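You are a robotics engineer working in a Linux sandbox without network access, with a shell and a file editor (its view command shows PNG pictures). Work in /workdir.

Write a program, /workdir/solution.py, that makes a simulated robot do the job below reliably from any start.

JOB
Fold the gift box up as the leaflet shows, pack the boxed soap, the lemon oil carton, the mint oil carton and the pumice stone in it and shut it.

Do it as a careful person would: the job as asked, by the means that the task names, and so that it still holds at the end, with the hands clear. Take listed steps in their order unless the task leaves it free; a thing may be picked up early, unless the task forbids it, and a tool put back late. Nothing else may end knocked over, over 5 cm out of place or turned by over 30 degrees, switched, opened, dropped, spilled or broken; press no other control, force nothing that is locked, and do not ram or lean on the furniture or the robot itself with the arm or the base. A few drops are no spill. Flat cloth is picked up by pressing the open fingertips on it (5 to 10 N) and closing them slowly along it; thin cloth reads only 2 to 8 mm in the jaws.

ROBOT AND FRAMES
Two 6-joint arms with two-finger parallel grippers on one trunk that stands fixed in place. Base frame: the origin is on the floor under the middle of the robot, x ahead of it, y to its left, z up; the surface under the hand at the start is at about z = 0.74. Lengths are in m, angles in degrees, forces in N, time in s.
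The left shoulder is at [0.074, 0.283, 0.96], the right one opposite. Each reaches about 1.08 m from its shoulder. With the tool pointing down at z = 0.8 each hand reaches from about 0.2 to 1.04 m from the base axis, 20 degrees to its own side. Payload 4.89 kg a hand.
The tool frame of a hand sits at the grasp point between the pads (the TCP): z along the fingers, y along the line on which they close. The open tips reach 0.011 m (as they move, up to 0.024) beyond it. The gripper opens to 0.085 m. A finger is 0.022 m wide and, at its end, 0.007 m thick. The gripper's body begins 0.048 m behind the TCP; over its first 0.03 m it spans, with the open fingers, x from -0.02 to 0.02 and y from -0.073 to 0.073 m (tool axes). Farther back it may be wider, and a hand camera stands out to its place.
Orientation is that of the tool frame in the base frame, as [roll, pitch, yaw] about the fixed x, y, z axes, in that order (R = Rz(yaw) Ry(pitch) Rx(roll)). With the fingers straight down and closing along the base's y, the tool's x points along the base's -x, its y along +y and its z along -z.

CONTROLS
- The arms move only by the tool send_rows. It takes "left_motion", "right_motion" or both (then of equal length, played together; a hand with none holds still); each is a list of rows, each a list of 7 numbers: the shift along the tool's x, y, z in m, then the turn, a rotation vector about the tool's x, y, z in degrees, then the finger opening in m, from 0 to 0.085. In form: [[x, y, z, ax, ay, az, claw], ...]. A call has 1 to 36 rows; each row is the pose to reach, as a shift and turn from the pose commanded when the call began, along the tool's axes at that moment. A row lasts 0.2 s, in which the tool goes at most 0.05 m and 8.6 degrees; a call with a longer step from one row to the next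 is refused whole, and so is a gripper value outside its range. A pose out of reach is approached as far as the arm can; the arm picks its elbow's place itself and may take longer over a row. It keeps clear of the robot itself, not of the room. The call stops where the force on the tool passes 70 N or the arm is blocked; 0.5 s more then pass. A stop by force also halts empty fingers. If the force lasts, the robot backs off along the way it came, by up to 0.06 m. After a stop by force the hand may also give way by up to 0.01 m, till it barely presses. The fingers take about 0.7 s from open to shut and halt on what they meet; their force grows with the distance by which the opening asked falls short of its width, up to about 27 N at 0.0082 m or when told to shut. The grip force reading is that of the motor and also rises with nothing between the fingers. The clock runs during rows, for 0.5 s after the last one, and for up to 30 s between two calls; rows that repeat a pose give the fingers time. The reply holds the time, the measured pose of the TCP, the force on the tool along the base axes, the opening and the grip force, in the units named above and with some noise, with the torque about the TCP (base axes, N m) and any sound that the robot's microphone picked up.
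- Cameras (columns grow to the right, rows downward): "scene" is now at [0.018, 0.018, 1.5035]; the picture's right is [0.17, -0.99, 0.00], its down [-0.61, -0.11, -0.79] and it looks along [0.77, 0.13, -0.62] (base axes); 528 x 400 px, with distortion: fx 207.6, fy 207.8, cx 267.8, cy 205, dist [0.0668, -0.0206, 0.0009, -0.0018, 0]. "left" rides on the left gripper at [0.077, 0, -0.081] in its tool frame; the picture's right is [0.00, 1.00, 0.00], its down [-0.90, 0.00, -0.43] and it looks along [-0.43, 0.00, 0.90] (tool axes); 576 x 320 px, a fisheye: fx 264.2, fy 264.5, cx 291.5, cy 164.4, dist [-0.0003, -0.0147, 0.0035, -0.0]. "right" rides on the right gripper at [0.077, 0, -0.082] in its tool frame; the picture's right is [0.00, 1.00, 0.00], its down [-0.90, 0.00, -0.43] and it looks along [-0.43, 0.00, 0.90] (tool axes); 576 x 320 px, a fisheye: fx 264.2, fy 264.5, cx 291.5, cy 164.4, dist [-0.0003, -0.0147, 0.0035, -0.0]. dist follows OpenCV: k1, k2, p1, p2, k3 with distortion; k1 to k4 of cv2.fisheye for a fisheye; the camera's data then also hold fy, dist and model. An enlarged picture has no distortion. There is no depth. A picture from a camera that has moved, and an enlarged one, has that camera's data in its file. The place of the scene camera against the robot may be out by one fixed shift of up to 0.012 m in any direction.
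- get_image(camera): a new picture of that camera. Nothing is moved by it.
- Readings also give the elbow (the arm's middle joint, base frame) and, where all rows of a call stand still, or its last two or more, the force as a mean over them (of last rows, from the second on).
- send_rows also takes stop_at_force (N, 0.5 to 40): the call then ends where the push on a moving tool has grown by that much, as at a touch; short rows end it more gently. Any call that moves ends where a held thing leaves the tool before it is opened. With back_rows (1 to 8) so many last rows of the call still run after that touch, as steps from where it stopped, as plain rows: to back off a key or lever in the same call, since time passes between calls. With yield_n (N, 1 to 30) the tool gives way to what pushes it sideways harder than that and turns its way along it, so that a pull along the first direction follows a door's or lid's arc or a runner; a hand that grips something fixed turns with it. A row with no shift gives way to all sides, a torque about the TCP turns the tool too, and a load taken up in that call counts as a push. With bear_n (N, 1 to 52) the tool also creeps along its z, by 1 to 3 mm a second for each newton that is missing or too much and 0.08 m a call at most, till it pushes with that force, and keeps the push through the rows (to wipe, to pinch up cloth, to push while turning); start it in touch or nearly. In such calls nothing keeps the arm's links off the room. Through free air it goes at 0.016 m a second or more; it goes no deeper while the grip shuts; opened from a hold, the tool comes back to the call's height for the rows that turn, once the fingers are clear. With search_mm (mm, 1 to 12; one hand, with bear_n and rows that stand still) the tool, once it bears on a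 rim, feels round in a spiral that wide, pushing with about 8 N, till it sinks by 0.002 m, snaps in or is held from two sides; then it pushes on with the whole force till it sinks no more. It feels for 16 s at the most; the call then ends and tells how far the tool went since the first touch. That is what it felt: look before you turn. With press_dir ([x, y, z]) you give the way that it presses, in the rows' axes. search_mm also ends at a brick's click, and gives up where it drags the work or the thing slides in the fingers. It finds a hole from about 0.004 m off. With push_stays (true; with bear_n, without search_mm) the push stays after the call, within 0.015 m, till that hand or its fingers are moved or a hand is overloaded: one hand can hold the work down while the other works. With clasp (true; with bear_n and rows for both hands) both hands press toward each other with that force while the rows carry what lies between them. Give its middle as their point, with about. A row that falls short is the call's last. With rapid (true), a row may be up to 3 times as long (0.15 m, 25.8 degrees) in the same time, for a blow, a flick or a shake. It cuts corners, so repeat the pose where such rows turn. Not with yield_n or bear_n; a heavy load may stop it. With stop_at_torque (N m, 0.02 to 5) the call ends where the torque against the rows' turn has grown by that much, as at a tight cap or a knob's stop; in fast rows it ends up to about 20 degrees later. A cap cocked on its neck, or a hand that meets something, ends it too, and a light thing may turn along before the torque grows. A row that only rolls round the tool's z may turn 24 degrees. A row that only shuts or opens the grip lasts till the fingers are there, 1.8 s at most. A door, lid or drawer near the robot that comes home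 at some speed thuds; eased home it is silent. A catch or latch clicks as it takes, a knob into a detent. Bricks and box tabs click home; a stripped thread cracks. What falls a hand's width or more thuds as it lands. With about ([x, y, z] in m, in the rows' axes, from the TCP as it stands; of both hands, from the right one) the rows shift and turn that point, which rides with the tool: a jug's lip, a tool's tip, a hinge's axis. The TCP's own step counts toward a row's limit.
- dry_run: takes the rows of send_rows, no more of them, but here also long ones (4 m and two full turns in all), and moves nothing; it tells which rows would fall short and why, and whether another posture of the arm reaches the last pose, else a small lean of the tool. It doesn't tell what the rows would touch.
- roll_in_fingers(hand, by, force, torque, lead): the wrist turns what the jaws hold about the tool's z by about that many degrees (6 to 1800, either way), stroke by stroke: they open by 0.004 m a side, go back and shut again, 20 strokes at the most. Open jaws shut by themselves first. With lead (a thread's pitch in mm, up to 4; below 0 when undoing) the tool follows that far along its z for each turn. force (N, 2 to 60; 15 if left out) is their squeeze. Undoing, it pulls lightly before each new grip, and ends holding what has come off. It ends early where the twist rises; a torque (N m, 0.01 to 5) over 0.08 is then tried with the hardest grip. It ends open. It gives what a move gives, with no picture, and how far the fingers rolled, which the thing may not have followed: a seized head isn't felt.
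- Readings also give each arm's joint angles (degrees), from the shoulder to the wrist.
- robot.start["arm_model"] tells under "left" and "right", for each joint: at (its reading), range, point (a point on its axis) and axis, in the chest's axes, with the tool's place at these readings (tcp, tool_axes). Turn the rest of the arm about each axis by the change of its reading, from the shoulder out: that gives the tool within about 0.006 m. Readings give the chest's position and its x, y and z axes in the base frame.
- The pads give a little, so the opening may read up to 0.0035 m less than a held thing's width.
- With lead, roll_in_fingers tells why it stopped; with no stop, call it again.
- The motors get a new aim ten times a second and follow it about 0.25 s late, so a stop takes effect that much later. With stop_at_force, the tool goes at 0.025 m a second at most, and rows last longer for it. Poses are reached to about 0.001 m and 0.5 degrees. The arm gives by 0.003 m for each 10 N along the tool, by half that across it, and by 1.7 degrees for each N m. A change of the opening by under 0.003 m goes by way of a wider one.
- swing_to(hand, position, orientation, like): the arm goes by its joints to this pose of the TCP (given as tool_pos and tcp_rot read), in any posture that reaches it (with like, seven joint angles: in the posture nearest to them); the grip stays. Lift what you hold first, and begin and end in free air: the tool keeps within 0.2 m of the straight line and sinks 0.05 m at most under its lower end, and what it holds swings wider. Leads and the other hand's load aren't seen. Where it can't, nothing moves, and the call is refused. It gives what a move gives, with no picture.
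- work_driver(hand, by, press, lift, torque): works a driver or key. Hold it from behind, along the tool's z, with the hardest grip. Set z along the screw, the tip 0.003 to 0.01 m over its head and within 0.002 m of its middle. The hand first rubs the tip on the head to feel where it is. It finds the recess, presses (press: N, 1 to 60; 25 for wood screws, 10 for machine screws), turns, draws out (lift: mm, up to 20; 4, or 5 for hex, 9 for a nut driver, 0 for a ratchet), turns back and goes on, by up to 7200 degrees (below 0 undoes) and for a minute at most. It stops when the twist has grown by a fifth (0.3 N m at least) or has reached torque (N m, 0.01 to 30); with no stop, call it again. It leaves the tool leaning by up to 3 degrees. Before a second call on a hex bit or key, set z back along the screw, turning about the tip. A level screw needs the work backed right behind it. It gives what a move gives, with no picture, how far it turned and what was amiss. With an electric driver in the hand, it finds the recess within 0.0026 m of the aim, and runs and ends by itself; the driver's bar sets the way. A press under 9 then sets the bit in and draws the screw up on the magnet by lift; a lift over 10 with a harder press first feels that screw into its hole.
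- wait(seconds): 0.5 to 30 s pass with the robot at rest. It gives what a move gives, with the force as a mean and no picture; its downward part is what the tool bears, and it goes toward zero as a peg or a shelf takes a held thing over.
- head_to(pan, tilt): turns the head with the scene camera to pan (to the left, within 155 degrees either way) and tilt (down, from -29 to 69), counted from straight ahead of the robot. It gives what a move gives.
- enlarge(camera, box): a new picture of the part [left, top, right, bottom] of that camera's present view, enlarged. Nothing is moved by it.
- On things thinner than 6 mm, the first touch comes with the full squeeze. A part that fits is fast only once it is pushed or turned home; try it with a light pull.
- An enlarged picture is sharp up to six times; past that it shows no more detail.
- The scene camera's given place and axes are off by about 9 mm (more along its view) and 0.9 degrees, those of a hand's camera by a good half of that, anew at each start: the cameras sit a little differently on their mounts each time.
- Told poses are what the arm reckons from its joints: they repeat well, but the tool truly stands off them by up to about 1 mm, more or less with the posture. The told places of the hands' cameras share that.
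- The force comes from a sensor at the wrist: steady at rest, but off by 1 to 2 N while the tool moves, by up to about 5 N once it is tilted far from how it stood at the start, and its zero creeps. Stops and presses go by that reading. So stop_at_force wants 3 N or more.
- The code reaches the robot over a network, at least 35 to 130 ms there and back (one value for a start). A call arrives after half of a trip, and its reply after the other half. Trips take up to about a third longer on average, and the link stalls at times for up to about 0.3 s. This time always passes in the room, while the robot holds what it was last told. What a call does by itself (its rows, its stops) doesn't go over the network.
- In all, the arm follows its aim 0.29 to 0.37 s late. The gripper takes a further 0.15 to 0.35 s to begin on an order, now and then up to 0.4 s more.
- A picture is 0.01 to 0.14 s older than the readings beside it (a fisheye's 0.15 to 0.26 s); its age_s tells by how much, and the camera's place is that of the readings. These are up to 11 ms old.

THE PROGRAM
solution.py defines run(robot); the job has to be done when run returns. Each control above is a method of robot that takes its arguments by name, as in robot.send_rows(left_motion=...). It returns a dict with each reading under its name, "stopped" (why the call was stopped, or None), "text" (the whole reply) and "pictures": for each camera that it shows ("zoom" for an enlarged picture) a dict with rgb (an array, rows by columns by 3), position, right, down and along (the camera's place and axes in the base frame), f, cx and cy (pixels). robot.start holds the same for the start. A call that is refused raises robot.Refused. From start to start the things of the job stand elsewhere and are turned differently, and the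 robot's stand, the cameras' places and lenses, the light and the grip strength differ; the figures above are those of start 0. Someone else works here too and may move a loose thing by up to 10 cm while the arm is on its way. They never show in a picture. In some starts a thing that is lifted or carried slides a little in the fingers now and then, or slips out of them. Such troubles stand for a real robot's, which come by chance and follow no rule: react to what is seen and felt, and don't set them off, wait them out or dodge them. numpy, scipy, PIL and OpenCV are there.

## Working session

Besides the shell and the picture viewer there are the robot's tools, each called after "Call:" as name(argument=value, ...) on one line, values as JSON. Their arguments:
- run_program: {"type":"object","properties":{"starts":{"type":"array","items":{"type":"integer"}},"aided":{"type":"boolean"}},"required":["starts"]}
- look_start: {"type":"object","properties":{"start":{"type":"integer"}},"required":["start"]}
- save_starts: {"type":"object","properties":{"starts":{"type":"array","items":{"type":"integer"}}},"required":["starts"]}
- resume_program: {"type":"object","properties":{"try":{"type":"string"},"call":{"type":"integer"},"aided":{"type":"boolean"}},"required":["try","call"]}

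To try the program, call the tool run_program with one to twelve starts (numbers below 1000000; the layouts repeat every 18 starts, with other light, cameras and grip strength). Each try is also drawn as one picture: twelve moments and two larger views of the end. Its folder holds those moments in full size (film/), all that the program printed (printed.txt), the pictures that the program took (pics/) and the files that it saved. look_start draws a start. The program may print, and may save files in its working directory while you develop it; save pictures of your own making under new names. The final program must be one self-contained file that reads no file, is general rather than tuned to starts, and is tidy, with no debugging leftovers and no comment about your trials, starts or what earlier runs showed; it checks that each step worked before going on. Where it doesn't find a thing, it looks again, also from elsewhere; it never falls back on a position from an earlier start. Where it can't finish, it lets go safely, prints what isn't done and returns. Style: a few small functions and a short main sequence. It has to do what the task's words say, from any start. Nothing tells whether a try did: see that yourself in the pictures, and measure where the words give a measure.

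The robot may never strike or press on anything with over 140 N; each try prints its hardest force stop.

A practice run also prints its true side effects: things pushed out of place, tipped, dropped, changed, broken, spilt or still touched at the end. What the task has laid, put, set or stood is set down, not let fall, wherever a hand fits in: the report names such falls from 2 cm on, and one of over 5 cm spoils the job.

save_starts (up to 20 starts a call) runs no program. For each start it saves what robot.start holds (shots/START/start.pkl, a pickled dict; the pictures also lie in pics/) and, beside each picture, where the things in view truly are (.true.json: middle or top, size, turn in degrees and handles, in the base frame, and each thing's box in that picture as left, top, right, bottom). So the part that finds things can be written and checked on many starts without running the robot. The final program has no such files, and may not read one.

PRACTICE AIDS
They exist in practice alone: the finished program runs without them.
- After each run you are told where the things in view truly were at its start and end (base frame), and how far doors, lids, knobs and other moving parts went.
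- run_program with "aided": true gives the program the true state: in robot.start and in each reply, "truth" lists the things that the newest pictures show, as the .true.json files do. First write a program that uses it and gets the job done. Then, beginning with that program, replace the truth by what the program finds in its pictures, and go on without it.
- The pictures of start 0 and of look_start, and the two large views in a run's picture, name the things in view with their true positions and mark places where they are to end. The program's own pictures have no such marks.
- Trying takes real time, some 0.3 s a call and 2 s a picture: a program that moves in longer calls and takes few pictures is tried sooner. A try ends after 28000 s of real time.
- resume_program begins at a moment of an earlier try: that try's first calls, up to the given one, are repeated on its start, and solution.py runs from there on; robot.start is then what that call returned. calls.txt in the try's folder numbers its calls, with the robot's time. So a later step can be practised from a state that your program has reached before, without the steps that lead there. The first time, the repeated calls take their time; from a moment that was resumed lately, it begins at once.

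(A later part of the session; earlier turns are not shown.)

```bash
cd /workdir && cat src/g_vision.py
```

```text
# ---------------------------------------------------------------- seeing

CARD_COLOUR = np.array([63.0, 122.0, 115.0])
ROOM_COLOUR = np.array([126.0, 123.0, 110.0])
GRAIN = 1.5
OUTLINES = {name: beads([(x, y, 0) for x, y in panel.outline], 9) for name, panel in PANELS.items()}


def disc(radius):
    return cv2.getStructuringElement(cv2.MORPH_ELLIPSE, (2 * radius + 1,) * 2)


def morph(mask, operation, radius):
    return cv2.morphologyEx(mask.astype(np.uint8), operation, disc(radius)) > 0


def sample(image, pixels):
    return ndimage.map_coordinates(image, pixels[:, ::-1].T, order=1, mode="nearest")


def blobs(mask):
    """The connected parts of a mask, the largest first."""
    count, labels, stats, _ = cv2.connectedComponentsWithStats(mask.astype(np.uint8))
    return [labels == label for label in 1 + np.argsort(-stats[1:, cv2.CC_STAT_AREA])[:12]]


def shares(rgb):
    """Red, green and blue as parts of a pixel's brightness."""
    return np.moveaxis((rgb + 3) / (rgb + 3).sum(-1, keepdims=True), -1, 0)


def is_card(rgb):
    red, green, blue = shares(rgb)
    return (red < 0.275) & (blue - green < 0.06) & (green - blue < 0.10)


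def is_wood(rgb):
    red, green, blue = shares(rgb)
    return (abs(red - blue - 0.185) < 0.06) & (abs(green - 0.34) < 0.016) & (rgb[..., 0] > 50)


def hidden_share(balls, eye, points):
    """For each of an arm's postures, the share of the points that it hides from the eye."""
    along = (balls - eye) @ unit(points - eye).T
    across = np.sum((balls - eye) ** 2, -1)[..., None] - along ** 2
    return (across < (BALL_RADII[:, None] + 20) ** 2).any(1).mean(1)


def mount(values):
    """A small shift and turn of a camera."""
    return Frame(values[:3], turn(values[3:], 1))


class View:
    """A picture with its camera's place, balanced in colour, and the parts of it that the arms hide."""

    def __init__(self, camera, picture, error, gain, arms):
        self.camera, self.lens, self.arms = camera, picture, arms
        axes = np.column_stack([picture[axis] for axis in ("right", "down", "along")])
        self.told = Frame(1000 * np.array(picture["position"]) - Z * TABLE, Rotation.from_matrix(axes).as_matrix())
        self.place = self.told(mount(error))
        self.rgb = cv2.GaussianBlur(np.float32(picture["rgb"] * gain), (0, 0), 0.7)
        self.clear = self.unhidden()
        self.card = morph(is_card(self.rgb) & self.clear, cv2.MORPH_CLOSE, 2)

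    def project(self, points):
        x, y, z = np.moveaxis(self.place.inverse()(points), -1, 0)
        lens, off_axis = self.lens, np.hypot(x, y) + 1e-9
        if lens.get("model") == "fisheye":
            angle = np.arctan2(off_axis, z)
            scale = angle * np.polyval([*lens["dist"][::-1], 1], np.minimum(angle, 1.5) ** 2) / off_axis
            x, y = x * scale, y * scale
        else:
            x, y = x / np.maximum(z, 1), y / np.maximum(z, 1)
            if "dist" in lens:
                k1, k2, p1, p2, k3 = lens["dist"]
                square = np.minimum(x * x + y * y, 3)
                scale = np.polyval([k3, k2, k1, 1], square) + 2 * p1 * y + 2 * p2 * x
                x, y = x * scale + p2 * square, y * scale + p1 * square
        return np.stack([lens["cx"] + lens["f"] * x, lens["cy"] + lens.get("fy", lens["f"]) * y], axis=-1)

    def fill(self, polygons):
        """A mask of polygons in space."""
        mask = np.zeros(self.rgb.shape[:2], np.uint8)
        for polygon in polygons:
            cv2.fillPoly(mask, [np.int32(np.clip(self.project(polygon), -5000, 5000) * 8)], 1, shift=3)
        return mask > 0

    def unhidden(self):
        def ring(centre, radius):
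            first = unit(np.cross(centre - self.place.origin, self.place.axes[:, 0]))
            second = unit(np.cross(centre - self.place.origin, first))
            return [centre + radius * (first * cos(angle) + second * sin(angle)) for angle in range(0, 360, 20)]
        rings = []
        for hand, balls in self.arms.items():
            radii = BALL_RADII[:4] + 3 if hand == self.camera else BALL_RADII + 14
            rings += [ring(centre, radius) for centre, radius in zip(balls, radii)
                      if self.place.inverse()(centre)[2] > radius]
        clear = ~self.fill(rings) & morph(ndimage.binary_fill_holes(self.lens["rgb"].max(-1) > 6), cv2.MORPH_ERODE, 3)
        return cv2.erode(np.uint8(clear), disc(2), borderValue=0) > 0

    def plan_view(self, centre, half, step):
        """The picture laid on the level plane through `centre`: its colours, clear parts and points."""
        offsets = np.arange(-half, half, step)
        points = centre + np.stack([*np.meshgrid(offsets, offsets), np.zeros((len(offsets),) * 2)], axis=-1)
        pixels = np.float32(self.project(points))
        return (cv2.remap(self.rgb, pixels, None, cv2.INTER_LINEAR),
                cv2.remap(np.uint8(self.clear), pixels, None, cv2.INTER_NEAREST) > 0, points)

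    def faces(self, box, shape):
        """For each panel, the outline of the face that is turned to the camera, on the flat blank."""
        frames, eye = fold(shape), box.inverse()(self.place.origin)
        return {name: outline + Z * CARD * (frames[name].inverse()(eye)[2] > 0) for name, outline in OUTLINES.items()}

    def silhouette(self, box, shape):
        frames = fold(shape)
        mask = self.fill(box(frames[name](face)) for name, face in self.faces(box, shape).items())
        return morph(mask, cv2.MORPH_CLOSE, 2)

    def mismatch(self, box, shape):
        """The area, in square mm at the box, by which the box so placed and folded differs from the picture."""
        pixel = np.linalg.norm(box.origin - self.place.origin) / self.lens["f"]
        return np.sum((self.silhouette(box, shape) != self.card) & self.clear) * pixel ** 2

    def contour(self, box, shape):
        """For each panel, those points of its outline that bound the box in the clear part of the picture."""
        frames, edge = fold(shape), ~morph(self.silhouette(box, shape), cv2.MORPH_ERODE, 2) & self.clear
        return {name: face[sample(np.float32(edge), self.project(box(frames[name](face)))) > 0.5]
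                for name, face in self.faces(box, shape).items()}

    @cached_property
    def field(self):
        """The distance to the card's edge in pixels, at twice the picture's size; negative on the card."""
        rgb = cv2.resize(self.rgb, None, fx=2, fy=2)
        redness, card = rgb @ np.float32([2, -1, -1]), morph(is_card(rgb), cv2.MORPH_CLOSE, 4)
        halfway = (cv2.erode(redness, disc(6)) + cv2.dilate(redness, disc(6))) / 2
        card = morph(card, cv2.MORPH_ERODE, 2) | morph(card, cv2.MORPH_DILATE, 3) & (redness < halfway)
        card = np.uint8(morph(card, cv2.MORPH_CLOSE, 4))
        outside, inside = (cv2.distanceTransform(mask, cv2.DIST_L2, 5) for mask in (1 - card, card))
        return cv2.GaussianBlur(outside - inside, (0, 0), 1.5) / 2

    @cached_property
    def edges(self):
        """From 0 to 1, how much each pixel looks like a cut edge: a thin streak on the card or its contour."""
        red = np.log(self.rgb[..., 0] + 20)
        thin = cv2.morphologyEx(red, cv2.MORPH_CLOSE, disc(3)) - cv2.morphologyEx(red, cv2.MORPH_OPEN, disc(3))
        field = self.field[::2, ::2]
        edges = np.maximum(np.minimum(thin / 0.25, 1) * (field < 2), abs(field) < 1.5) * self.clear
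        return cv2.GaussianBlur(np.float32(edges), (0, 0), 1.5)

    def misses(self, contour, box, frames):
        points = np.vstack([frames[name](points) for name, points in contour.items()])
        return sample(self.field, 2 * self.project(box(points)) + 0.5)


def fit_card(views, model, values, spreads, scales):
    """Adjusts the values, from which `model` makes a box and its shape, till its contour fits the views."""
    def misses(values):
        box, shape = model(values)
        frames = fold(shape)
        return np.concatenate([view.misses(contour, box, frames) for view, contour in zip(views, contours)])

    expected = values = np.array(values, float)
    spreads = np.array(spreads, float)
    for scale in scales:
        contours = [view.contour(*model(values)) for view in views]
        miss = misses(values)
        slopes = np.array([misses(values + step) - miss for step in 0.05 * np.eye(len(values))]) / 0.05
        weighted = slopes / (1 + (miss / scale) ** 2) ** 2 / (2 * scale ** 2)
        values = values - np.linalg.solve(weighted @ slopes.T + np.diag(spreads ** -2.0),
                                          weighted @ miss + (values - expected) / spreads ** 2)
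    return values, np.mean(abs(misses(values)) < 2.5) if len(miss) > 30 else 0.0


def fit_box(views, box, shape):
    """The box's place and crease angles, and the part of its contour that fits."""
    def model(values):
        return on_table(*values[:3]), {**shape, **dict(zip(bent, values[3:]))}
    bent = [name for name, angle in shape.items() if abs(angle) > 3 or "ear" in name and shape[PANELS[name].parent] > 3]
    values, fitting = fit_card(views, model, [*place_of(box), *(shape[name] for name in bent)],
                               [20, 20, 8] + [4] * len(bent), (8, 4, 2, 1, 1))
    return *model(values), fitting


def ear_angle(views, box, shape, name):
    """An ear's angle, told by its cut edges, since its outline mostly lies against other card."""
    outline, angles = OUTLINES[name] + Z * CARD / 2, np.arange(-12, 112, 3)
    edge = outline[(abs(outline[:, 1]) > 80) & (abs(outline[:, 0]) > 100)]
    scores = [sum(sample(view.edges, view.project(box(fold({**shape, name: angle})[name](edge)))).mean()
                  for view in views) for angle in angles]
    return angles[np.argmax(scores)]


def search_box(view, shape):
    """The rough place of the box anywhere in a view, or None."""
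    _, _, points = view.plan_view(np.zeros(3), 1400, 6)
    on_card = sample(np.float32(view.card), view.project(points.reshape(-1, 3))).reshape(points.shape[:2]) > 0.5
    on_card &= view.place.inverse()(points)[..., 2] > 0.6 * np.linalg.norm(points - view.place.origin, axis=-1)
    found = []
    for blob in blobs(morph(on_card, cv2.MORPH_OPEN, 3))[:2]:
        seen, middle = view.project(points[blob]).mean(0), points[blob].mean(0)
        slope = (view.project(middle + [X, Y]) - view.project(middle)).T
        for yaw in range(0, 360, 10):
            shift = np.linalg.solve(slope, seen - np.argwhere(view.silhouette(on_table(*middle[:2], yaw), shape)).mean(0)[::-1])
            box = on_table(*middle[:2] + shift, yaw)
            found.append((view.mismatch(box, shape), box))
    fits = [fit_box([view], box, shape) for _, box in sorted(found, key=lambda option: option[0])[:5]]
    return min((box for box, _, fitting in fits if fitting > 0.75), key=lambda box: view.mismatch(box, shape), default=None)


def search_room(view, box):
    """The table's near edge and what stands on it, and the middle of the board with the goods."""
    rgb, clear, points = view.plan_view(box.origin, 900, 5)
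    blank = sample(np.float32(view.silhouette(box, FLAT)), view.project(points.reshape(-1, 3))).reshape(clear.shape) > 0
    wood = blobs(morph(is_wood(rgb) & clear, cv2.MORPH_OPEN, 2) | blank)[0] & ~blank
    corners = cv2.boxPoints(cv2.minAreaRect(np.float32(points[wood][:, :2])))
    normal = max(unit(corners - np.roll(corners, 1, axis=0)), key=lambda side: side @ box.origin[:2])
    # The table's front face shows as a strip before its edge.
    offset = np.percentile(points[wood][:, :2] @ normal, 0.3) + 20
    table = cv2.fillConvexPoly(np.zeros(wood.shape, np.uint8), np.int32((corners - points[0, 0, :2]) / 5), 1)
    covered = morph(table, cv2.MORPH_ERODE, 10) & clear & ~is_wood(rgb) & ~morph(blank, cv2.MORPH_DILATE, 2)
    obstacles, board = [], None
    for blob in blobs(morph(morph(covered, cv2.MORPH_OPEN, 2), cv2.MORPH_CLOSE, 6)):
        if board is None and np.sum(is_good(rgb, "boxed soap")[blob]) > 20:
            blob = ndimage.binary_fill_holes(blob)
            board, heights = points[blob].mean(0), [0, BOARD]
        else:
            blob, heights = blob & ~morph(blob, cv2.MORPH_ERODE, 2), range(0, 301, 20)
        obstacles += [points[::2, ::2][blob[::2, ::2]] + Z * height for height in heights]
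    if board is None:
        raise Trouble("the board with the goods is not in sight")
    return Room(normal, offset, np.vstack(obstacles)), board + Z * BOARD


def is_good(rgb, name):
    """The pixels that have the colour of one of the goods, labels included."""
    red, green, blue = shares(rgb)
    lit = rgb.sum(-1) > 110
    colours = {"boxed soap": (red - green > 0.09) & (blue > green - 0.025),
               "lemon oil carton": (green - blue > 0.2) & (red > green),
               "mint oil carton": (green - blue > 0.11) & (green - red > 0.13)}
    cartons = {name: morph(colour & lit, cv2.MORPH_CLOSE, 14) for name, colour in colours.items()}
    if name in cartons:
        return cartons[name]
    grey = (abs(red - blue - 0.05) < 0.065) & (abs(red - green - 0.02) < 0.04) & lit
    return grey & ~morph(np.any(list(cartons.values()), axis=0), cv2.MORPH_DILATE, 3)


def edge_ways(image, faint):
    """Edges as complex numbers: twice their direction, and a size that nears 1 above a `faint` contrast."""
    slopes = np.atleast_3d(cv2.Sobel(image, -1, 1, 0) + 1j * cv2.Sobel(image, -1, 0, 1)) / 8
    return np.sum(slopes ** 2, -1) / (np.sum(abs(slopes) ** 2, -1) + faint ** 2)


def likeness(name, yaw, foot):
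    """How a good looks laid on the level of its top: its top alone, and with its sides down to `foot`."""
    offsets = GRAIN * np.arange(-45, 46)
    points, good = np.dstack(np.meshgrid(offsets, offsets)), GOODS[name]
    layers = []
    for part in np.linspace(0, 1, 9):
        beyond = abs((points - part * foot) @ turn(Z, yaw)[:2, :2]) - np.array(good.size[:2]) / 2 + good.rounding
        layers.append(np.clip(0.5 - (np.linalg.norm(beyond.clip(0), axis=-1) - good.rounding) / GRAIN, 0, 1))
    return layers[0], layers[0] + np.max(layers, axis=0)


def search_good(view, name, around, half, yaws):
    """The frame of one of the goods that stands near `around` and at its level, or None."""
    height, eye = GOODS[name].size[2], view.place.origin - around
    rgb, clear, points = view.plan_view(around + Z * height, half, GRAIN)
    edges, colour = edge_ways(np.log(rgb + 20), 0.05) * clear, np.float32(is_good(rgb, name) & clear)
    found = []
    for yaw in yaws:
        top, whole = likeness(name, yaw, eye[:2] * height / eye[2])
        outline = edge_ways(whole, 0.3)
        scores = correlate(edges, outline, "same").real / abs(outline).sum() * correlate(colour, top, "same") / top.sum()
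        found.append((scores.max(), yaw, points.reshape(-1, 3)[scores.argmax()]))
    score, yaw, middle = max(found, key=lambda option: option[0])
    search_good.score = score
    return Frame(middle - Z * height, turn(Z, yaw)) if score > 0.45 else None


class Eyes:
    """Takes pictures, and knows how each camera sits on its mount and tints what it sees."""

    def __init__(self, robot, arms):
        self.robot, self.arms = robot, arms
        self.errors = dict.fromkeys(("scene", *HANDS), np.zeros(6))
        self.gains, self.wide = {}, None
        self.head = 1000 * np.array(robot.start["pictures"]["scene"]["position"]) - Z * TABLE

    def view(self, camera, picture=None):
        picture = picture or self.robot.get_image(camera=camera)["pictures"][camera]
        gain = self.gains.get(camera, ROOM_COLOUR / np.median(picture["rgb"], (0, 1)) if camera == "scene" else 1)
        return View(camera, picture, self.errors[camera], gain, {hand: self.arms.balls(hand) for hand in HANDS})

    def renewed(self, view):
        """The same picture, with what has been learnt of its camera since."""
        return View(view.camera, view.lens, self.errors[view.camera], self.gains.get(view.camera, 1), view.arms)

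    def overview(self):
        self.wide = self.view("scene")
        return self.wide

    def close_up(self, points):
        """An enlarged picture from the scene camera that takes these points in."""
        pixels, size = self.wide.project(points), np.array(self.wide.rgb.shape[1::-1])
        half = size * min(0.5, max((np.ptp(pixels, axis=0) + 22) / size) / 2)
        middle = np.clip((pixels.min(0) + pixels.max(0)) / 2, half, size - half)
        reply = self.robot.enlarge(camera="scene", box=[int(edge) for edge in (*middle - half, *middle + half)])
        return self.view("scene", reply["pictures"]["zoom"])

    def balanced(self, view, box):
        """The same picture, with its camera's tint taken out by the known colour of the card."""
        blank = morph(view.silhouette(box, FLAT), cv2.MORPH_ERODE, 3) & view.clear
        if blank.any() and view.camera not in self.gains:
            self.gains[view.camera] = CARD_COLOUR / np.median(view.lens["rgb"][blank], axis=0)
        return self.renewed(view)

    def calibrate(self, views, box):
        """Fits the flat blank's place and the errors of all mounts to views from several sides."""
        def model(values):
            self.errors = dict(zip(self.errors, values[3:].reshape(-1, 6)))
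            for view in views:
                view.place = view.told(mount(self.errors[view.camera]))
            return on_table(*values[:3]), FLAT
        spreads = [60, 60, 5] + [9, 9, 12, 0.9, 0.9, 0.9] + [5, 5, 6, 0.5, 0.5, 0.5] * 2
        values, fitting = fit_card(views, model, [*place_of(box), *np.zeros(18)], spreads,
                                   (30, 20, 12, 8, 4, 2, 1, 1, 1))
        return model(values)[0], fitting
```

```bash
cd /workdir && cat src/h_main.py; cat dev/trace.py dev/opt.py dev/v.py dev/resume.py dev/res.sh dev/ed.py
```

```text
# ---------------------------------------------------------------- the job

class Job:
    """The arms, the cameras and all that is known of the room, the box and the goods."""

    def __init__(self, robot):
        self.robot, self.arms = robot, Arms(robot)
        self.eyes = Eyes(robot, self.arms)
        self.room = self.box = None
        self.shape, self.goods, self.views = dict(FLAT), {}, []

    def survey(self):
        """Finds the blank, the table and the goods, turning the head to other sides if need be."""
        pan, tilt = self.robot.start["head pan, tilt"]
        for attempt, swing in enumerate((0, 0, -25, 25, -55, 55)):
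            if attempt:
                self.robot.head_to(pan=pan + swing, tilt=(tilt + 42) / 2)
            ahead = np.array([distance * heading(pan + swing + side)
                              for distance in range(600, 1101, 50) for side in range(-27, 28, 3)])
            for hand in HANDS:
                tips = [distance * heading(-side * SIDES[hand]) + 290 * Z
                        for distance in (680, 760, 840, 920) for side in (55, 65, 75, 85)]
                self.unblock(hand, [rolled_to(hand, tip, -Z, 0, 85) for tip in tips], ahead)
            try:
                return self.take_stock()
            except Trouble as trouble:
                print(f"survey: {trouble}")
        raise Trouble("the things of the job were not found")

    def take_stock(self):
        """Looks at the blank from several sides, which also tells how the cameras sit."""
        eyes = self.eyes
        wide = eyes.overview()
        self.box = search_box(wide, FLAT)
        if not self.box:
            raise Trouble("the blank is not in sight")
        wide = eyes.balanced(wide, self.box)
        self.room, board = search_room(wide, self.box)
        views = [eyes.close_up(self.box(card_points(FLAT)))]
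        goods_view = eyes.close_up(board + 150 * np.array([X, -X, Y, -Y]))
        near = min(HANDS, key=lambda hand: np.linalg.norm(self.box.origin - SHOULDER[hand]))
        for hand in (near, other(near)):
            self.note_things()
            if hand == near:
                inward = bearing(self.box.origin) + 100 * SIDES[hand]
                self.arms.travel(hand, pose(self.box((0, 40, 215)) + 50 * heading(inward), down(inward), 85))
                views.append(eyes.balanced(eyes.view(hand), self.box))
            self.stand_back(hand)
            views.append(eyes.balanced(eyes.view(hand), self.box))
        self.box, fitting = eyes.calibrate(views, self.box)
        if fitting < 0.85:
            raise Trouble("the views of the blank disagree")
        eyes.wide = eyes.renewed(wide)
        self.room, board = search_room(eyes.wide, self.box)
        self.goods = {name: Frame(board) for name in GOODS}
        self.search_goods([name for name in GOODS if not self.find_good(name, eyes.renewed(goods_view), 190)])

    def goods_points(self, but=None):
        return np.vstack([np.empty((0, 3))] + [frame(block_points(GOODS[name].size))
                                               for name, frame in self.goods.items() if name != but])

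    def note_things(self):
        card = self.box(card_points(self.shape))
        self.arms.things = cKDTree(np.vstack([self.room.obstacles.data, card, self.goods_points()]))

    def unblock(self, hand, poses, points):
        """Takes a hand to the first of the poses in which its arm hides least of the points."""
        slack, roll, balls = posture(hand, stack(poses))
        cramped = (slack < 15) | (abs(roll) > 170) | (gaps(balls, self.arms.things).min(1) < 10)
        hidden = hidden_share(balls, self.eyes.head, points)
        for index in np.argsort(cramped + hidden + 0.003 * np.arange(len(poses)))[:4]:
            with suppress(Trouble):
                return self.arms.travel(hand, poses[index])

    def stand_back(self, *hands):
        """Takes hands to where they hide nothing and their cameras see the box."""
        self.note_things()
        points = np.vstack([self.box(card_points(self.shape)), self.goods_points()[::4]])
        for hand in hands:
            offsets = [distance * heading(bearing(self.box.origin) - side * SIDES[hand])
                       for distance in (320, 400, 480) for side in (112, 127, 97, 142, 82)]
            self.unblock(hand, [pose(self.box.origin + offset + 270 * Z, down(bearing(offset), 18), 85)
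                                for offset in offsets], points)

    def let_go(self):
        for hand in filter(self.arms.holds, HANDS):
            Hand(self.arms, hand, self.box).grip(min(85, self.arms.width(hand) + 20))
        self.stand_back(*HANDS)

    def look(self, before=None):
        """With the hands clear, finds the box and how far its creases have come from the angles `before`."""
        before = before or {}
        shapes = [{**self.shape, **{name: angle + part * (self.shape[name] - angle) for name, angle in before.items()}}
                  for part in ((1, 0.5, 0) if before else (1,))]
        outline = np.vstack([card_points(shape) for shape in shapes])
        hand_views = [self.eyes.view(hand) for hand in HANDS]
        for attempt in range(4):
            self.views = [self.eyes.close_up(self.box(outline)), *hand_views]
            fits = [fit_box(self.views, self.box, shape) for shape in shapes]
            scores = [sum(view.mismatch(box, shape) for view in self.views) + 150 * index
                      for index, (box, shape, _) in enumerate(fits)]
            box, shape, fitting = fits[np.argmin(scores)]
            if fitting > 0.72:
                self.box = box
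                self.shape.update({name: ear_angle(self.views, box, shape, name) if "ear" in name else shape[name]
                                   for name in before})
                return self.note_things()
            self.box = search_box(self.eyes.overview(), shapes[attempt % len(shapes)]) or self.box
        raise Trouble("the box is not to be made out")

    def glance(self):
        """With a hand over the box, tells whether it still stands where it did; if not, notes where it went."""
        view = self.eyes.close_up(self.box(card_points(self.shape)))
        box, _, fitting = fit_box([view], self.box, self.shape)
        if fitting > 0.6 and np.hypot(*(box.origin - self.box.origin)[:2]) < 5:
            return True
        if fitting <= 0.6:
            box = search_box(self.eyes.overview(), self.shape)
        if not box:
            return not view.clear[view.silhouette(self.box, self.shape)].mean() > 0.5
        self.box = box
        self.note_things()
        return False

    def confirm(self):
        if not self.glance():
            raise Trouble("the box is no longer where it stood")

    def find_good(self, name, view, half):
        """Looks for one of the goods round its last known place, on the board or off it."""
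        last = self.goods[name]
        frame = search_good(view, name, last.origin, half, range(0, 180, 10))
        if frame:
            level = BOARD if self.room.ground.query(frame.origin[:2])[0] < 9 else 0
            frame = search_good(view, name, frame.origin * [1, 1, 0] + Z * level, 70,
                                place_of(frame)[2] + np.arange(-12, 13, 2))
        if frame:
            yaw = place_of(last)[2]
            self.goods[name] = Frame(frame.origin, turn(Z, yaw + wrap(place_of(frame)[2] - yaw, 180)))
            self.note_things()
        return bool(frame)

    def search_goods(self, names):
        """Looks farther afield for goods, with each camera in turn."""
        for name in names:
            around = self.goods[name].origin + np.array([X, -X, Y, -Y])[:, None] * [[180], [380]]
            views = [partial(self.eyes.close_up, around[:, 0]), partial(self.eyes.close_up, around[:, 1]),
                     *(partial(self.eyes.view, hand) for hand in HANDS)]
            if not any(self.find_good(name, view(), 450) for view in views):
                raise Trouble(f"the {name} is not in sight")

    def make_room(self, steps):
        """Slides the box, where need be, to a place at which the next steps can be done."""
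        if self.room.margins(steps[:1], place_of(self.box), 6):
            return
        outline = card_points(self.shape)
        goal, margins = self.room.work_place(steps, outline, place_of(self.box))
        for _ in range(6):
            slide(self, self.room.slide_toward(outline, place_of(self.box), goal))
            self.look()
            if len(self.room.margins(steps, place_of(self.box), min(15, min(margins) - 4))) >= len(margins):
                return
            if effort(place_of(self.box), goal) < 0.1:
                return

    def attempt(self, step):
        choice = self.room.choose(step, self.box)
        if choice.margin <= 0:
            raise Trouble("it is out of reach")
        lead = Hand(self.arms, choice.hand, self.box, choice.lead)
        helper = Hand(self.arms, other(choice.hand), self.box)
        if step.helpers is not None and step.helpers.tip.shape[1] == 1:
            pin(self, helper, pick(step.helpers, (choice.helper, 0)), 22)
        else:
            helper.flip = choice.helper == 1
        step.action(self, lead, helper)
        self.shape.update(step.result)
        self.stand_back(lead.name, *[helper.name] * (step.helpers is not None))

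    def do_next(self, steps):
        """Does the first of the steps, and again until it is seen to have worked."""
        step = steps[0]
        for _ in range(4):
            before = {name: self.shape[name] for name in step.result}
            try:
                self.make_room(steps)
                self.attempt(step)
            except Trouble as trouble:
                print(f"{step.name}: {trouble}")
                self.let_go()
                self.shape.update(step.result)
            self.look(before)
            if step.check(self):
                return
        raise Trouble(f"could not {step.name}")


def run(robot):
    job, steps = Job(robot), []
    try:
        job.survey()
        steps = list_steps(job)
        while steps:
            job.do_next(steps)
            steps.pop(0)
        print("The box is folded, packed and shut.")
    except (Trouble, robot.Refused) as trouble:
        print(f"Stopped: {trouble}.  Not done:", ", ".join(step.name for step in steps) or "everything")

def _trace():
    import pickle, time, traceback, os
    G=globals(); T={}; fresh={}; N=[G.get('N0',0)]; t0=time.time(); J=G['JOBS']=[]; LIMIT=G.get('LIMIT',1900); MAXFAIL=G.get('MAXFAIL',3); fails=[0]
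    TN={'front':'front wall','rim':'wall top','inner':'inner wall','back':'back wall','lid':'lid','flap':'lid flap'}
    for s in HANDS: TN.update({f'{s} side':f'{s} side',f'{s} front ear':f'{s} front ear',f'{s} back ear':f'{s} back ear',f'{s} wing':f'{s} lid wing'})
    ab=lambda n:''.join(w[0] for w in n.split()) if ' ' in n else n[:3]
    tp=lambda t:np.array([t['centre'][0]*1000,t['centre'][1]*1000,t['yaw']])
    log=open('log.txt','w'); f=lambda a:' '.join('%.1f'%x for x in a)
    def P(*a): print(*a,file=log,flush=True)
    G['P']=P
    def say(*a): P('!!',*a); print(*a) if 'Stopped' in str(a) or 'The box is' in str(a) else 0
    class Proxy:
        def __init__(s,r): s.r,s.start,s.Refused=r,r.start,r.Refused
        def __getattr__(s,k):
            def call(**a):
                if time.time()-t0>LIMIT: P('TIME LIMIT'); raise SystemExit
                r=getattr(s.r,k)(**a); N[0]+=1
                for t in r.get('truth',[]): T[t['name']]=fresh[t['name']]=t
                if 'reach' in r.get('text',''): P('TEXT',r['text'][:500].replace('\n',' | '))
                if k=='send_rows':
                    h=[h for h in HANDS if h+'_motion' in a]
                    if J and J[0].box:
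                        A=J[0].arms; old=A.reply; A.reply=r; B=J[0].box
                        P(f"     #{N[0]} {r['t']:.0f}s n{len(a[h[0]+'_motion'])}",*[f"{x[0]} {f(B.inverse()(A.measured(x).tip))} w{A.width(x):.1f} F {f(A.force(x)@B.axes)}" for x in h],(r['stopped'] or '')[:110],r.get('heard') or '',
                          ' '.join(f"{ab(n)}={t['now']:.0f}" for n in J[1:] and J[1].result or () for t in r.get('truth',[]) if t['name']=='gift box '+TN[n])); A.reply=old
                return r
            return call
    def wrap_(cls,name,after=None,before=None):
        o=getattr(cls,name)
        def w(self,*a,**k):
            if before: before(self,*a)
            r=o(self,*a,**k)
            if after: after(self,r,*a)
            return r
        setattr(cls,name,w)
    def err(box): return f(difference(tp(T['gift box']),place_of(box))) if 'gift box' in T else ''
    def dump(tag,job,views,**k):
        pickle.dump(dict(views=[(v.camera,v.lens,v.arms) for v in views],errors=job.eyes.errors,gains=job.eyes.gains,box=place_of(job.box),shape=dict(job.shape),truth=dict(T),**k),open(f'{N[0]:03d}_{tag}.pkl','wb'))
    def state(job):
        return dict(errors=job.eyes.errors,gains=job.eyes.gains,box=place_of(job.box),shape=dict(job.shape),wide=(job.eyes.wide.lens,job.eyes.wide.arms),room=(job.room.normal[:2],job.room.offset,np.array(job.room.obstacles.data)),goods={n:(g.origin,g.axes) for n,g in job.goods.items()},widths={h:job.arms.told[h].width for h in HANDS})
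    def looked(job,r,*a):
        P(f"  look #{N[0]} at",f(place_of(job.box)),'err',err(job.box),'fit %.2f'%fit_box(job.views,job.box,job.shape)[2],' '.join(f"{ab(n)}={x:.0f}/{fresh.get('gift box '+TN[n],{}).get('now',np.nan):.0f}" for n,x in job.shape.items() if abs(x)>2))
        dump('look',job,job.views,before=a[0] if a else None); fresh.clear()
    wrap_(Job,'look',looked)
    wrap_(Job,'glance',lambda job,r:P('  glance',r,'err',err(job.box)))
    def good(job,r,name,view,half):
        d=difference(tp(T[name]),place_of(job.goods[name])) if name in T else np.zeros(3); d[2]=wrap(d[2],180)
        P('  good',name,view.camera,r,'%.2f'%search_good.score,'err',f(d),'z',job.goods[name].origin[2]); dump('good',job,[view],name=name,at=job.goods[name].origin)
    wrap_(Job,'find_good',good)
    def cal(e,r,views,box): P('  calibrated err',err(r[0]),'fit %.2f'%r[1],{k:f(v) for k,v in e.errors.items()}); dump('cal',J[0],views+[e.wide])
    wrap_(Eyes,'calibrate',cal)
    wrap_(Job,'survey',before=lambda job:J.append(job),after=lambda job,r:P('  room',round(bearing(job.room.normal)),round(job.room.offset),len(job.room.obstacles.data)))
    def att(job,step):
        c=job.room.choose(step,job.box); h=''; J[1:]=[step]
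        if c.helper is not None:
            z=-step.helpers.axes[c.helper,0][:,2]; h=f'{f(step.helpers.tip[c.helper,0,:2])} to {bearing(z):.0f} lean {np.degrees(np.arccos(z[2])):.0f}'
        P(f'== #{N[0]} real {time.time()-t0:.0f} cpu {time.process_time():.0f}',step.name,'%.0f'%c.margin,c.hand,c.lead,h)
        pickle.dump(dict(state(job),step=step.name),open(f'{N[0]:03d}_state.pkl','wb'))
        if G.get('STOP_AT') and step.name.startswith(G['STOP_AT']): raise SystemExit
        fails[0]+=J[2:3]==[] and last[0]==step.name; last[0]=step.name
        if fails[0]>MAXFAIL: P('TOO MANY FAILS'); raise SystemExit
    last=[None]; wrap_(Job,'attempt',before=att)
    wrap_(Room,'work_place',lambda room,r,*a:P(f'  goal cpu {time.process_time():.0f}',f(r[0]),np.round(r[1])))
    ps=plan_slide
    def plan(job,goal):
        r=ps(job,goal); P('  slide',r[0],f(r[1].tip),'toward',f(goal),'to',f(place_of(r[2][-1]))); return r
    G['plan_slide']=plan
    real_print=print
    def pr(*a,**k):
        if k: return real_print(*a,**k)
        P('!!',*a); real_print(str(' '.join(map(str,a)))[:110])
    G['print']=pr
    r0=run
    def run_(robot):
        try: r0(Proxy(robot))
        except SystemExit: pass
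        except Exception: P(traceback.format_exc()); real_print(traceback.format_exc()[-400:])
        real_print('last:',last[0],'real %.0f'%(time.time()-t0))
    G['run']=run_
_trace()
LIMIT=2300
MAXFAIL=2
import os; os.environ['OMP_NUM_THREADS']='1'; os.environ['OPENBLAS_NUM_THREADS']='1'
import glob,pickle,json,time,sys
for f in sorted(glob.glob('/workdir/src/*.py')): exec(compile(open(f).read(),f,'exec'))
from PIL import Image
np.set_printoptions(precision=1,suppress=True,linewidth=170)
def shot(i):
    s=pickle.load(open(f'/workdir/shots/{i}/start.pkl','rb'))
    T={t['name']:t for c in ('scene','left','right') for t in json.load(open(f'/workdir/shots/{i}/pics/000_{c}.true.json'))['things']}
    class R: start=s
    return s,T,Arms(R)
def tplace(t): return np.array([t['centre'][0]*1000,t['centre'][1]*1000,t['yaw']])
def sheet(ims,nc,path='/workdir/dev/o.png',scale=1):
    ims=[cv2.resize(np.uint8(np.clip(m,0,255)),None,fx=scale,fy=scale,interpolation=cv2.INTER_AREA if scale<1 else cv2.INTER_NEAREST) for m in ims]
    h=max(m.shape[0] for m in ims); w=max(m.shape[1] for m in ims); W=Image.new('RGB',(w*nc,h*((len(ims)+nc-1)//nc)))
    for i,m in enumerate(ims): W.paste(Image.fromarray(m),(w*(i%nc),h*(i//nc)))
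    W.save(path)
def load(p):
    d=pickle.load(open(p,'rb')); d['V']=[View(c,l,d['errors'][c],d['gains'].get(c,1),a) for c,l,a in d['views']]; return d

def restore(robot):
    import pickle, base64, zlib
    S=pickle.loads(zlib.decompress(base64.b64decode(STATE)))
    first=robot.wait(seconds=0.5); first['pictures']={'scene':S['wide'][0]}
    robot.start=first
    job=Job(robot); e=job.eyes
    e.errors,e.gains=S['errors'],S['gains']
    e.wide=View('scene',S['wide'][0],e.errors['scene'],e.gains['scene'],S['wide'][1])
    job.room=Room(*S['room']); job.box=on_table(*S['box']); job.shape=S['shape']
    job.goods={n:Frame(*g) for n,g in S['goods'].items()}
    for h in HANDS:
        job.arms.told[h]=job.arms.told[h]._replace(width=globals().get('WIDTHS',S['widths'])[h]); job.arms.told[h]=job.arms.measured(h)
    job.note_things(); JOBS.append(job)
    steps=list_steps(job); names=[s.name for s in steps]
    return job,steps[names.index(S['step']):]
def run(robot):
    job,steps=restore(robot)
    if 'experiment' in globals():
        JOBS[1:]=[steps[0]]
        return experiment(job,steps)
    try:
        while steps:
            job.do_next(steps); steps.pop(0)
        print("The box is done")
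    except (Trouble, robot.Refused) as trouble: print(f"Stopped: {trouble}")
#!/bin/bash
# usage: res.sh runs/X/NNN_state.pkl [more files]
cd /workdir; p=$1; shift
python3 -c "
import sys,zlib,base64,os
print('STATE=%r'%base64.b64encode(zlib.compress(open('$p','rb').read())).decode())
print('N0=%d'%int(os.environ.get('N0',os.path.basename('$p')[:3])))" > /tmp/state.py
dev/build.sh dev/opt.py /tmp/state.py dev/resume.py "$@" dev/trace.py
def sub(f,a,b):
    f='/workdir/src/'+[x for x in __import__('os').listdir('/workdir/src') if x.startswith(f)][0]
    s=open(f).read(); assert s.count(a)==1,(f,a,s.count(a)); open(f,'w').write(s.replace(a,b))
def cut(f,a,b,new):
    f='/workdir/src/'+[x for x in __import__('os').listdir('/workdir/src') if x.startswith(f)][0]
    s=open(f).read(); assert s.count(a)==1,(f,a,s.count(a)); i=s.index(a); j=s.index(b,i+1) if b else len(s); open(f,'w').write(s[:i]+new+s[j:])
```

```bash
cd /workdir && ls runs | tail -30; for s in 18 22 20; do echo "--- $s"; awk '/== .*roll the inner/{p=1} /== .*fold the left wing/{p=0} p' runs/050_start$s/log.txt | cut -c1-190 | head -34; done
```

```text
046_start0
046_start10
046_start13
046_start3
046_start5
046_start9
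047_start0
047_start1
047_start10
047_start13
047_start2
047_start3
047_start4
047_start5
047_start6
047_start9
048_start5
049_start5
050_start18
050_start20
050_start21
050_start22
050_start23
050_start24
050_start25
050_start26
050_start27
050_start29
050_start30
050_start31
--- 18
== #137 real 782 cpu 54 roll the inner wall in 12 right 0 -4.1 24.9 to 60 lean 42
     #138 421s n16 l 25.7 76.9 79.7 w0.0 F -0.2 0.9 0.7   fro=41 ls=82 rs=83
  glance True err -2.0 2.3 0.2
     #140 426s n10 l -4.7 25.9 16.2 w0.0 F 0.3 0.9 1.6   fro=41 rim=1 ls=82 rs=83
     #141 427s n5 l -4.7 26.0 9.6 w0.0 F -2.2 0.5 13.1   fro=41 rim=1 ls=82 rs=83
     #142 430s n12 r 0.6 -197.2 81.6 w41.2 F 0.6 -1.1 -0.4   fro=41 rim=1 inn=1 ls=82 rs=83
     #143 432s n3 r 1.0 -188.2 24.5 w41.2 F 0.8 -0.6 -0.3   fro=41 rim=1 inn=1 ls=82 rs=83
     #144 436s n17 r 0.6 -93.5 67.9 w40.9 F 0.7 -2.7 -0.3   fro=90 rim=5 inn=4 ls=82 rs=83
     #145 445s n36 r 1.5 -60.7 16.3 w28.5 F -2.6 -6.5 8.5   fro=91 rim=60 inn=87 ls=86 rs=86
     #146 447s n2 r 1.6 -62.3 13.2 w25.1 F -1.8 -4.9 4.7   fro=91 rim=57 inn=96 ls=87 rs=87
     #147 449s n4 r 2.3 -68.0 13.0 w9.3 F -0.4 -12.6 5.0   fro=91 rim=60 inn=120 ls=88 rs=88
     #148 451s n5 r 2.2 -68.0 12.7 w9.3 F 2.3 -3.8 3.1   fro=91 rim=60 inn=120 ls=88 rs=88
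     #149 453s n5 r 0.5 -67.2 12.2 w31.3 F 1.3 0.7 1.0   fro=88 rim=51 inn=106 ls=88 rs=88
     #150 456s n8 r 0.2 -68.0 53.1 w0.0 F 0.2 0.0 1.8   fro=51 rim=36 inn=77 ls=84 rs=84
     #151 460s n15 r 0.2 -66.7 44.2 w0.0 F -3.7 -1.4 16.1   fro=50 rim=38 inn=87 ls=90 rs=90
     #152 461s n3 r 0.2 -69.0 91.1 w0.0 F 0.0 -0.3 -0.2   fro=50 rim=33 inn=66 ls=84 rs=84
     #153 464s n11 r 148.4 -278.7 257.7 w85.3 F 0.4 -0.2 0.0   fro=50 inn=66 ls=84 rs=84
     #154 469s n17 l -211.3 233.8 249.7 w85.3 F 0.1 -0.5 -0.2   fro=50 rim=33 inn=66 ls=83
  look #157 at 651.9 228.6 -0.9 err -2.1 2.6 0.1 fit 0.85 fro=66/50 rim=44/33 inn=46/66 ls=88/83 lfe=87/87 lbe=84/85 rs=83/84 rfe=84/86 rbe=81/79
== #157 real 879 cpu 55 roll the inner wall in 15 right 0 -4.1 24.9 to 60 lean 42
     #158 474s n16 l 24.7 75.7 80.3 w0.0 F -0.2 0.9 0.8   inn=66 ls=83 rs=84
  glance True err -2.1 2.6 0.1
     #160 478s n10 l -4.9 24.5 15.6 w0.0 F -0.0 0.8 1.3   fro=50 rim=33 inn=66 ls=83 rs=84
     #161 480s n5 l -4.5 24.7 9.6 w0.0 F -2.9 0.1 13.1   fro=50 inn=66 ls=83 rs=84
     #162 483s n11 r -0.2 -112.2 102.0 w60.8 F 1.1 -0.6 -0.2   fro=50 rim=33 inn=66 ls=83 rs=84
     #163 484s n4 r 0.2 -86.3 33.1 w60.8 F 1.0 -1.0 -0.2   fro=50 rim=33 inn=66 ls=83 rs=84
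     #164 486s n6 r 0.1 -48.2 45.0 w61.7 F 1.5 -4.5 -0.6   fro=88 rim=33 inn=66 ls=83 rs=83
     #165 493s n27 r 0.8 -63.9 16.2 w20.1 F -0.1 -6.6 5.8   fro=90 rim=48 inn=113 ls=86 rs=86
     #166 494s n4 r 0.2 -67.4 9.8 w9.6 F 0.9 2.0 0.0 stopped in row 3 (right hand): the held thing left the tool; the commanded pose is now the measured one  fro=91 rim=55 inn=124 ls=87 rs=8
     #167 496s n2 r 0.6 -65.4 9.4 w9.3 F 0.2 -21.2 2.2   fro=91 rim=58 inn=121 ls=88 rs=88
     #168 497s n5 r 0.5 -65.3 9.4 w9.3 F 1.2 -7.9 -2.2   fro=91 rim=59 inn=121 ls=88 rs=88
     #169 499s n5 r -0.3 -62.4 12.6 w31.3 F 0.4 -1.2 0.5   fro=88 rim=48 inn=105 ls=87 rs=87
     #170 503s n8 r -0.6 -62.7 53.1 w0.0 F -0.4 -0.4 0.9   fro=52 rim=35 inn=79 ls=84 rs=84
     #171 506s n15 r -0.5 -61.2 44.0 w0.0 F -3.0 -1.4 15.8   fro=52 rim=37 inn=88 ls=90 rs=90
--- 22
== #137 real 796 cpu 61 roll the inner wall in 15 right 0 -4.1 24.9 to 60 lean 42
     #138 422s n16 l 24.2 74.4 80.4 w0.0 F -0.5 1.0 0.7   fro=41 ls=82 rs=83
  glance True err 0.2 2.3 -0.5
     #140 426s n10 l -4.2 25.3 15.8 w0.0 F -0.1 0.7 0.8   fro=41 rim=1 ls=82 rs=83
     #141 428s n5 l -3.9 25.5 9.5 w0.0 F -2.7 0.8 13.1   fro=41 rim=1 ls=82 rs=83
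     #142 431s n12 r -0.4 -197.3 82.4 w41.3 F -0.9 -0.0 0.0   fro=41 rim=1 inn=1 ls=82 rs=83
     #143 433s n3 r 0.0 -188.4 24.3 w41.3 F -2.0 -0.1 0.3   fro=41 rim=1 inn=1 ls=82 rs=83
     #144 437s n17 r -0.3 -94.0 67.9 w40.8 F -0.9 -2.5 -1.4   fro=90 rim=5 inn=4 ls=82 rs=83
     #145 445s n36 r 1.0 -60.6 16.3 w29.3 F 0.2 -6.1 6.0   fro=91 rim=64 inn=83 ls=87 rs=87
     #146 447s n2 r 1.0 -62.8 13.1 w25.3 F -0.1 -4.7 5.4   fro=90 rim=65 inn=90 ls=87 rs=87
     #147 449s n4 r 1.7 -68.4 12.9 w9.2 F -0.1 -14.2 4.8   fro=90 rim=69 inn=111 ls=88 rs=88
     #148 450s n5 r 1.6 -68.6 12.6 w9.2 F 4.1 -4.5 1.2   fro=90 rim=69 inn=111 ls=88 rs=88
     #149 454s n5 r 1.5 -68.3 13.2 w30.7 F 0.3 0.9 1.4   fro=88 rim=60 inn=99 ls=88 rs=88
     #150 457s n8 r 0.5 -68.0 52.9 w0.0 F -0.7 -0.5 1.1   fro=51 rim=42 inn=72 ls=83 rs=84
     #151 461s n15 r 0.3 -66.8 45.2 w0.0 F -1.5 -0.3 16.7   fro=51 rim=44 inn=80 ls=90 rs=90
     #152 462s n3 r -0.2 -68.5 91.8 w0.0 F 0.2 -1.1 -0.5   fro=50 rim=38 inn=62 ls=83 rs=84
     #153 465s n11 r 145.4 -279.9 257.7 w85.3 F -0.2 -0.4 0.2   fro=50 inn=62 ls=82 rs=84
     #154 469s n17 l -211.0 234.7 249.3 w85.3 F 0.1 0.2 -0.3   fro=50 rim=38 inn=62 ls=82
  look #157 at 662.6 228.9 -0.5 err 0.6 1.9 -0.5 fit 0.84 fro=66/50 rim=43/38 inn=46/62 ls=85/82 lfe=87/86 lbe=84/83 rs=83/84 rfe=84/86 rbe=87/84
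== #157 real 890 cpu 63 roll the inner wall in 17 right 0 -4.1 24.9 to 60 lean 42
     #158 475s n16 l 24.7 75.6 79.8 w0.0 F -0.6 0.6 1.3   fro=50 inn=62 ls=82 rs=84
  glance True err 0.6 1.9 -0.5
     #160 479s n10 l -4.0 26.0 15.7 w0.0 F -0.3 1.4 0.9   fro=50 rim=38 inn=62 ls=82 rs=84
     #161 480s n5 l -3.8 26.0 9.4 w0.0 F -4.2 0.9 16.7   fro=50 inn=62 ls=82 rs=84
     #162 483s n11 r -0.4 -112.5 101.4 w61.2 F -0.8 -0.8 0.3   fro=50 rim=38 inn=62 ls=82 rs=84
     #163 485s n4 r 0.1 -86.0 32.5 w61.2 F -0.8 -1.1 -0.2   fro=48 rim=39 inn=63 ls=82 rs=84
     #164 487s n6 r 0.3 -48.7 44.9 w62.0 F -2.4 -4.6 -0.1   fro=87 rim=38 inn=62 ls=82 rs=83
     #165 493s n27 r 1.1 -62.4 18.8 w24.8 F 1.5 -4.3 8.0   fro=89 rim=49 inn=105 ls=86 rs=86
     #166 494s n4 r 1.4 -68.3 11.9 w9.2 F 0.2 -10.9 4.3   fro=91 rim=60 inn=119 ls=88 rs=88
     #167 496s n5 r 1.2 -68.5 11.6 w9.2 F 4.1 -0.5 -0.2   fro=91 rim=60 inn=119 ls=88 rs=88
     #168 498s n5 r 0.3 -67.7 11.7 w30.7 F 0.0 0.7 0.9   fro=88 rim=58 inn=102 ls=88 rs=88
     #169 501s n8 r -0.0 -67.8 52.4 w0.0 F 0.3 -0.5 1.5   fro=51 rim=41 inn=74 ls=83 rs=84
     #170 505s n15 r 0.0 -67.1 44.8 w0.0 F -2.5 -1.3 16.6   fro=50 rim=42 inn=82 ls=90 rs=90
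     #171 506s n3 r -0.5 -68.6 91.4 w0.0 F 0.3 -1.0 0.2   fro=50 rim=38 inn=68 ls=83 rs=84
--- 20
== #167 real 883 cpu 73 roll the inner wall in 15 right 0 -4.1 24.9 to 60 lean 42
     #168 503s n16 l 24.9 75.7 80.9 w0.0 F 1.0 -0.2 -0.3   fro=41 ls=82 rs=83
  glance True err 0.3 -0.7 -0.1
     #170 507s n10 l -4.4 24.6 15.0 w0.0 F 1.4 0.4 -0.6   fro=41 rim=1 ls=82 rs=83
     #171 508s n5 l -4.5 24.6 9.5 w0.0 F -2.5 -0.3 16.2   fro=41 rim=1 ls=82 rs=83
     #172 512s n14 r 0.1 -197.1 81.9 w40.7 F -2.1 -0.4 -0.8   fro=41 rim=1 inn=1 ls=82 rs=83
     #173 513s n3 r 0.4 -188.6 24.3 w40.7 F -2.2 -0.6 -0.7   fro=41 rim=1 inn=1 ls=82 rs=83
     #174 517s n17 r -0.1 -94.3 67.5 w40.7 F -1.0 -2.1 -1.6   fro=88 rim=5 inn=4 ls=82 rs=82
     #175 526s n36 r 0.9 -59.2 14.8 w28.0 F 1.7 -1.0 1.5 stopped in row 36 (right hand): the held thing left the tool; the commanded pose is now the measured one  fro=89 rim=97 inn=50 ls=90 
     #176 528s n3 r 0.5 -60.7 11.6 w24.8 F 1.7 1.4 3.5   fro=89 rim=98 inn=56 ls=90 rs=90
     #177 530s n4 r 0.1 -62.3 11.7 w21.6 F 1.1 -0.3 1.2   fro=88 rim=94 inn=65 ls=90 rs=90
     #178 531s n4 r 0.2 -63.0 11.4 w20.9 F 2.5 3.8 -4.8   fro=88 rim=90 inn=71 ls=89 rs=90
     #179 533s n4 r -0.1 -64.7 14.2 w17.2 F 3.2 4.9 -6.8   fro=88 rim=80 inn=87 ls=89 rs=89
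     #180 535s n4 r 0.1 -65.8 16.0 w15.3 F 1.8 4.5 -7.8   fro=89 rim=75 inn=95 ls=89 rs=89
     #181 537s n4 r -0.0 -68.0 18.7 w9.9 F 2.1 3.3 -9.0   fro=90 rim=70 inn=110 ls=89 rs=89
     #182 539s n6 r 0.5 -68.2 12.5 w9.2 F 0.0 -3.6 -2.2   fro=90 rim=73 inn=108 ls=89 rs=89
     #183 542s n5 r 0.7 -68.0 12.5 w30.4 F 0.3 -0.3 -0.5   fro=90 rim=76 inn=102 ls=89 rs=89
     #184 546s n8 r 0.4 -67.1 53.7 w0.0 F 0.0 -0.7 -0.2   fro=90 rim=77 inn=102 ls=89 rs=89
     #185 550s n15 r 0.5 -65.7 45.4 w0.0 F -3.5 -1.4 16.9  click, click fro=91 rim=86 inn=93 ls=89 rs=89
     #186 551s n3 r -0.3 -69.2 90.9 w0.0 F -0.1 -0.0 -0.4   fro=89 rim=86 inn=93 ls=89 rs=89
     #187 555s n13 r 62.1 -309.7 258.7 w85.3 F -0.9 -0.6 -0.3   fro=89 rim=86 inn=93 ls=89 rs=89
     #188 559s n17 l -205.5 238.8 250.9 w85.3 F 1.5 0.2 0.4   fro=89 rim=86 inn=93 ls=89
  look #191 at 663.1 205.2 -1.1 err 0.1 -1.8 -0.1 fit 0.98 fro=87/89 rim=86/86 inn=93/93 ls=91/89 lfe=84/90 lbe=87/85 rs=89/89 rfe=84/90 rbe=90/85
```

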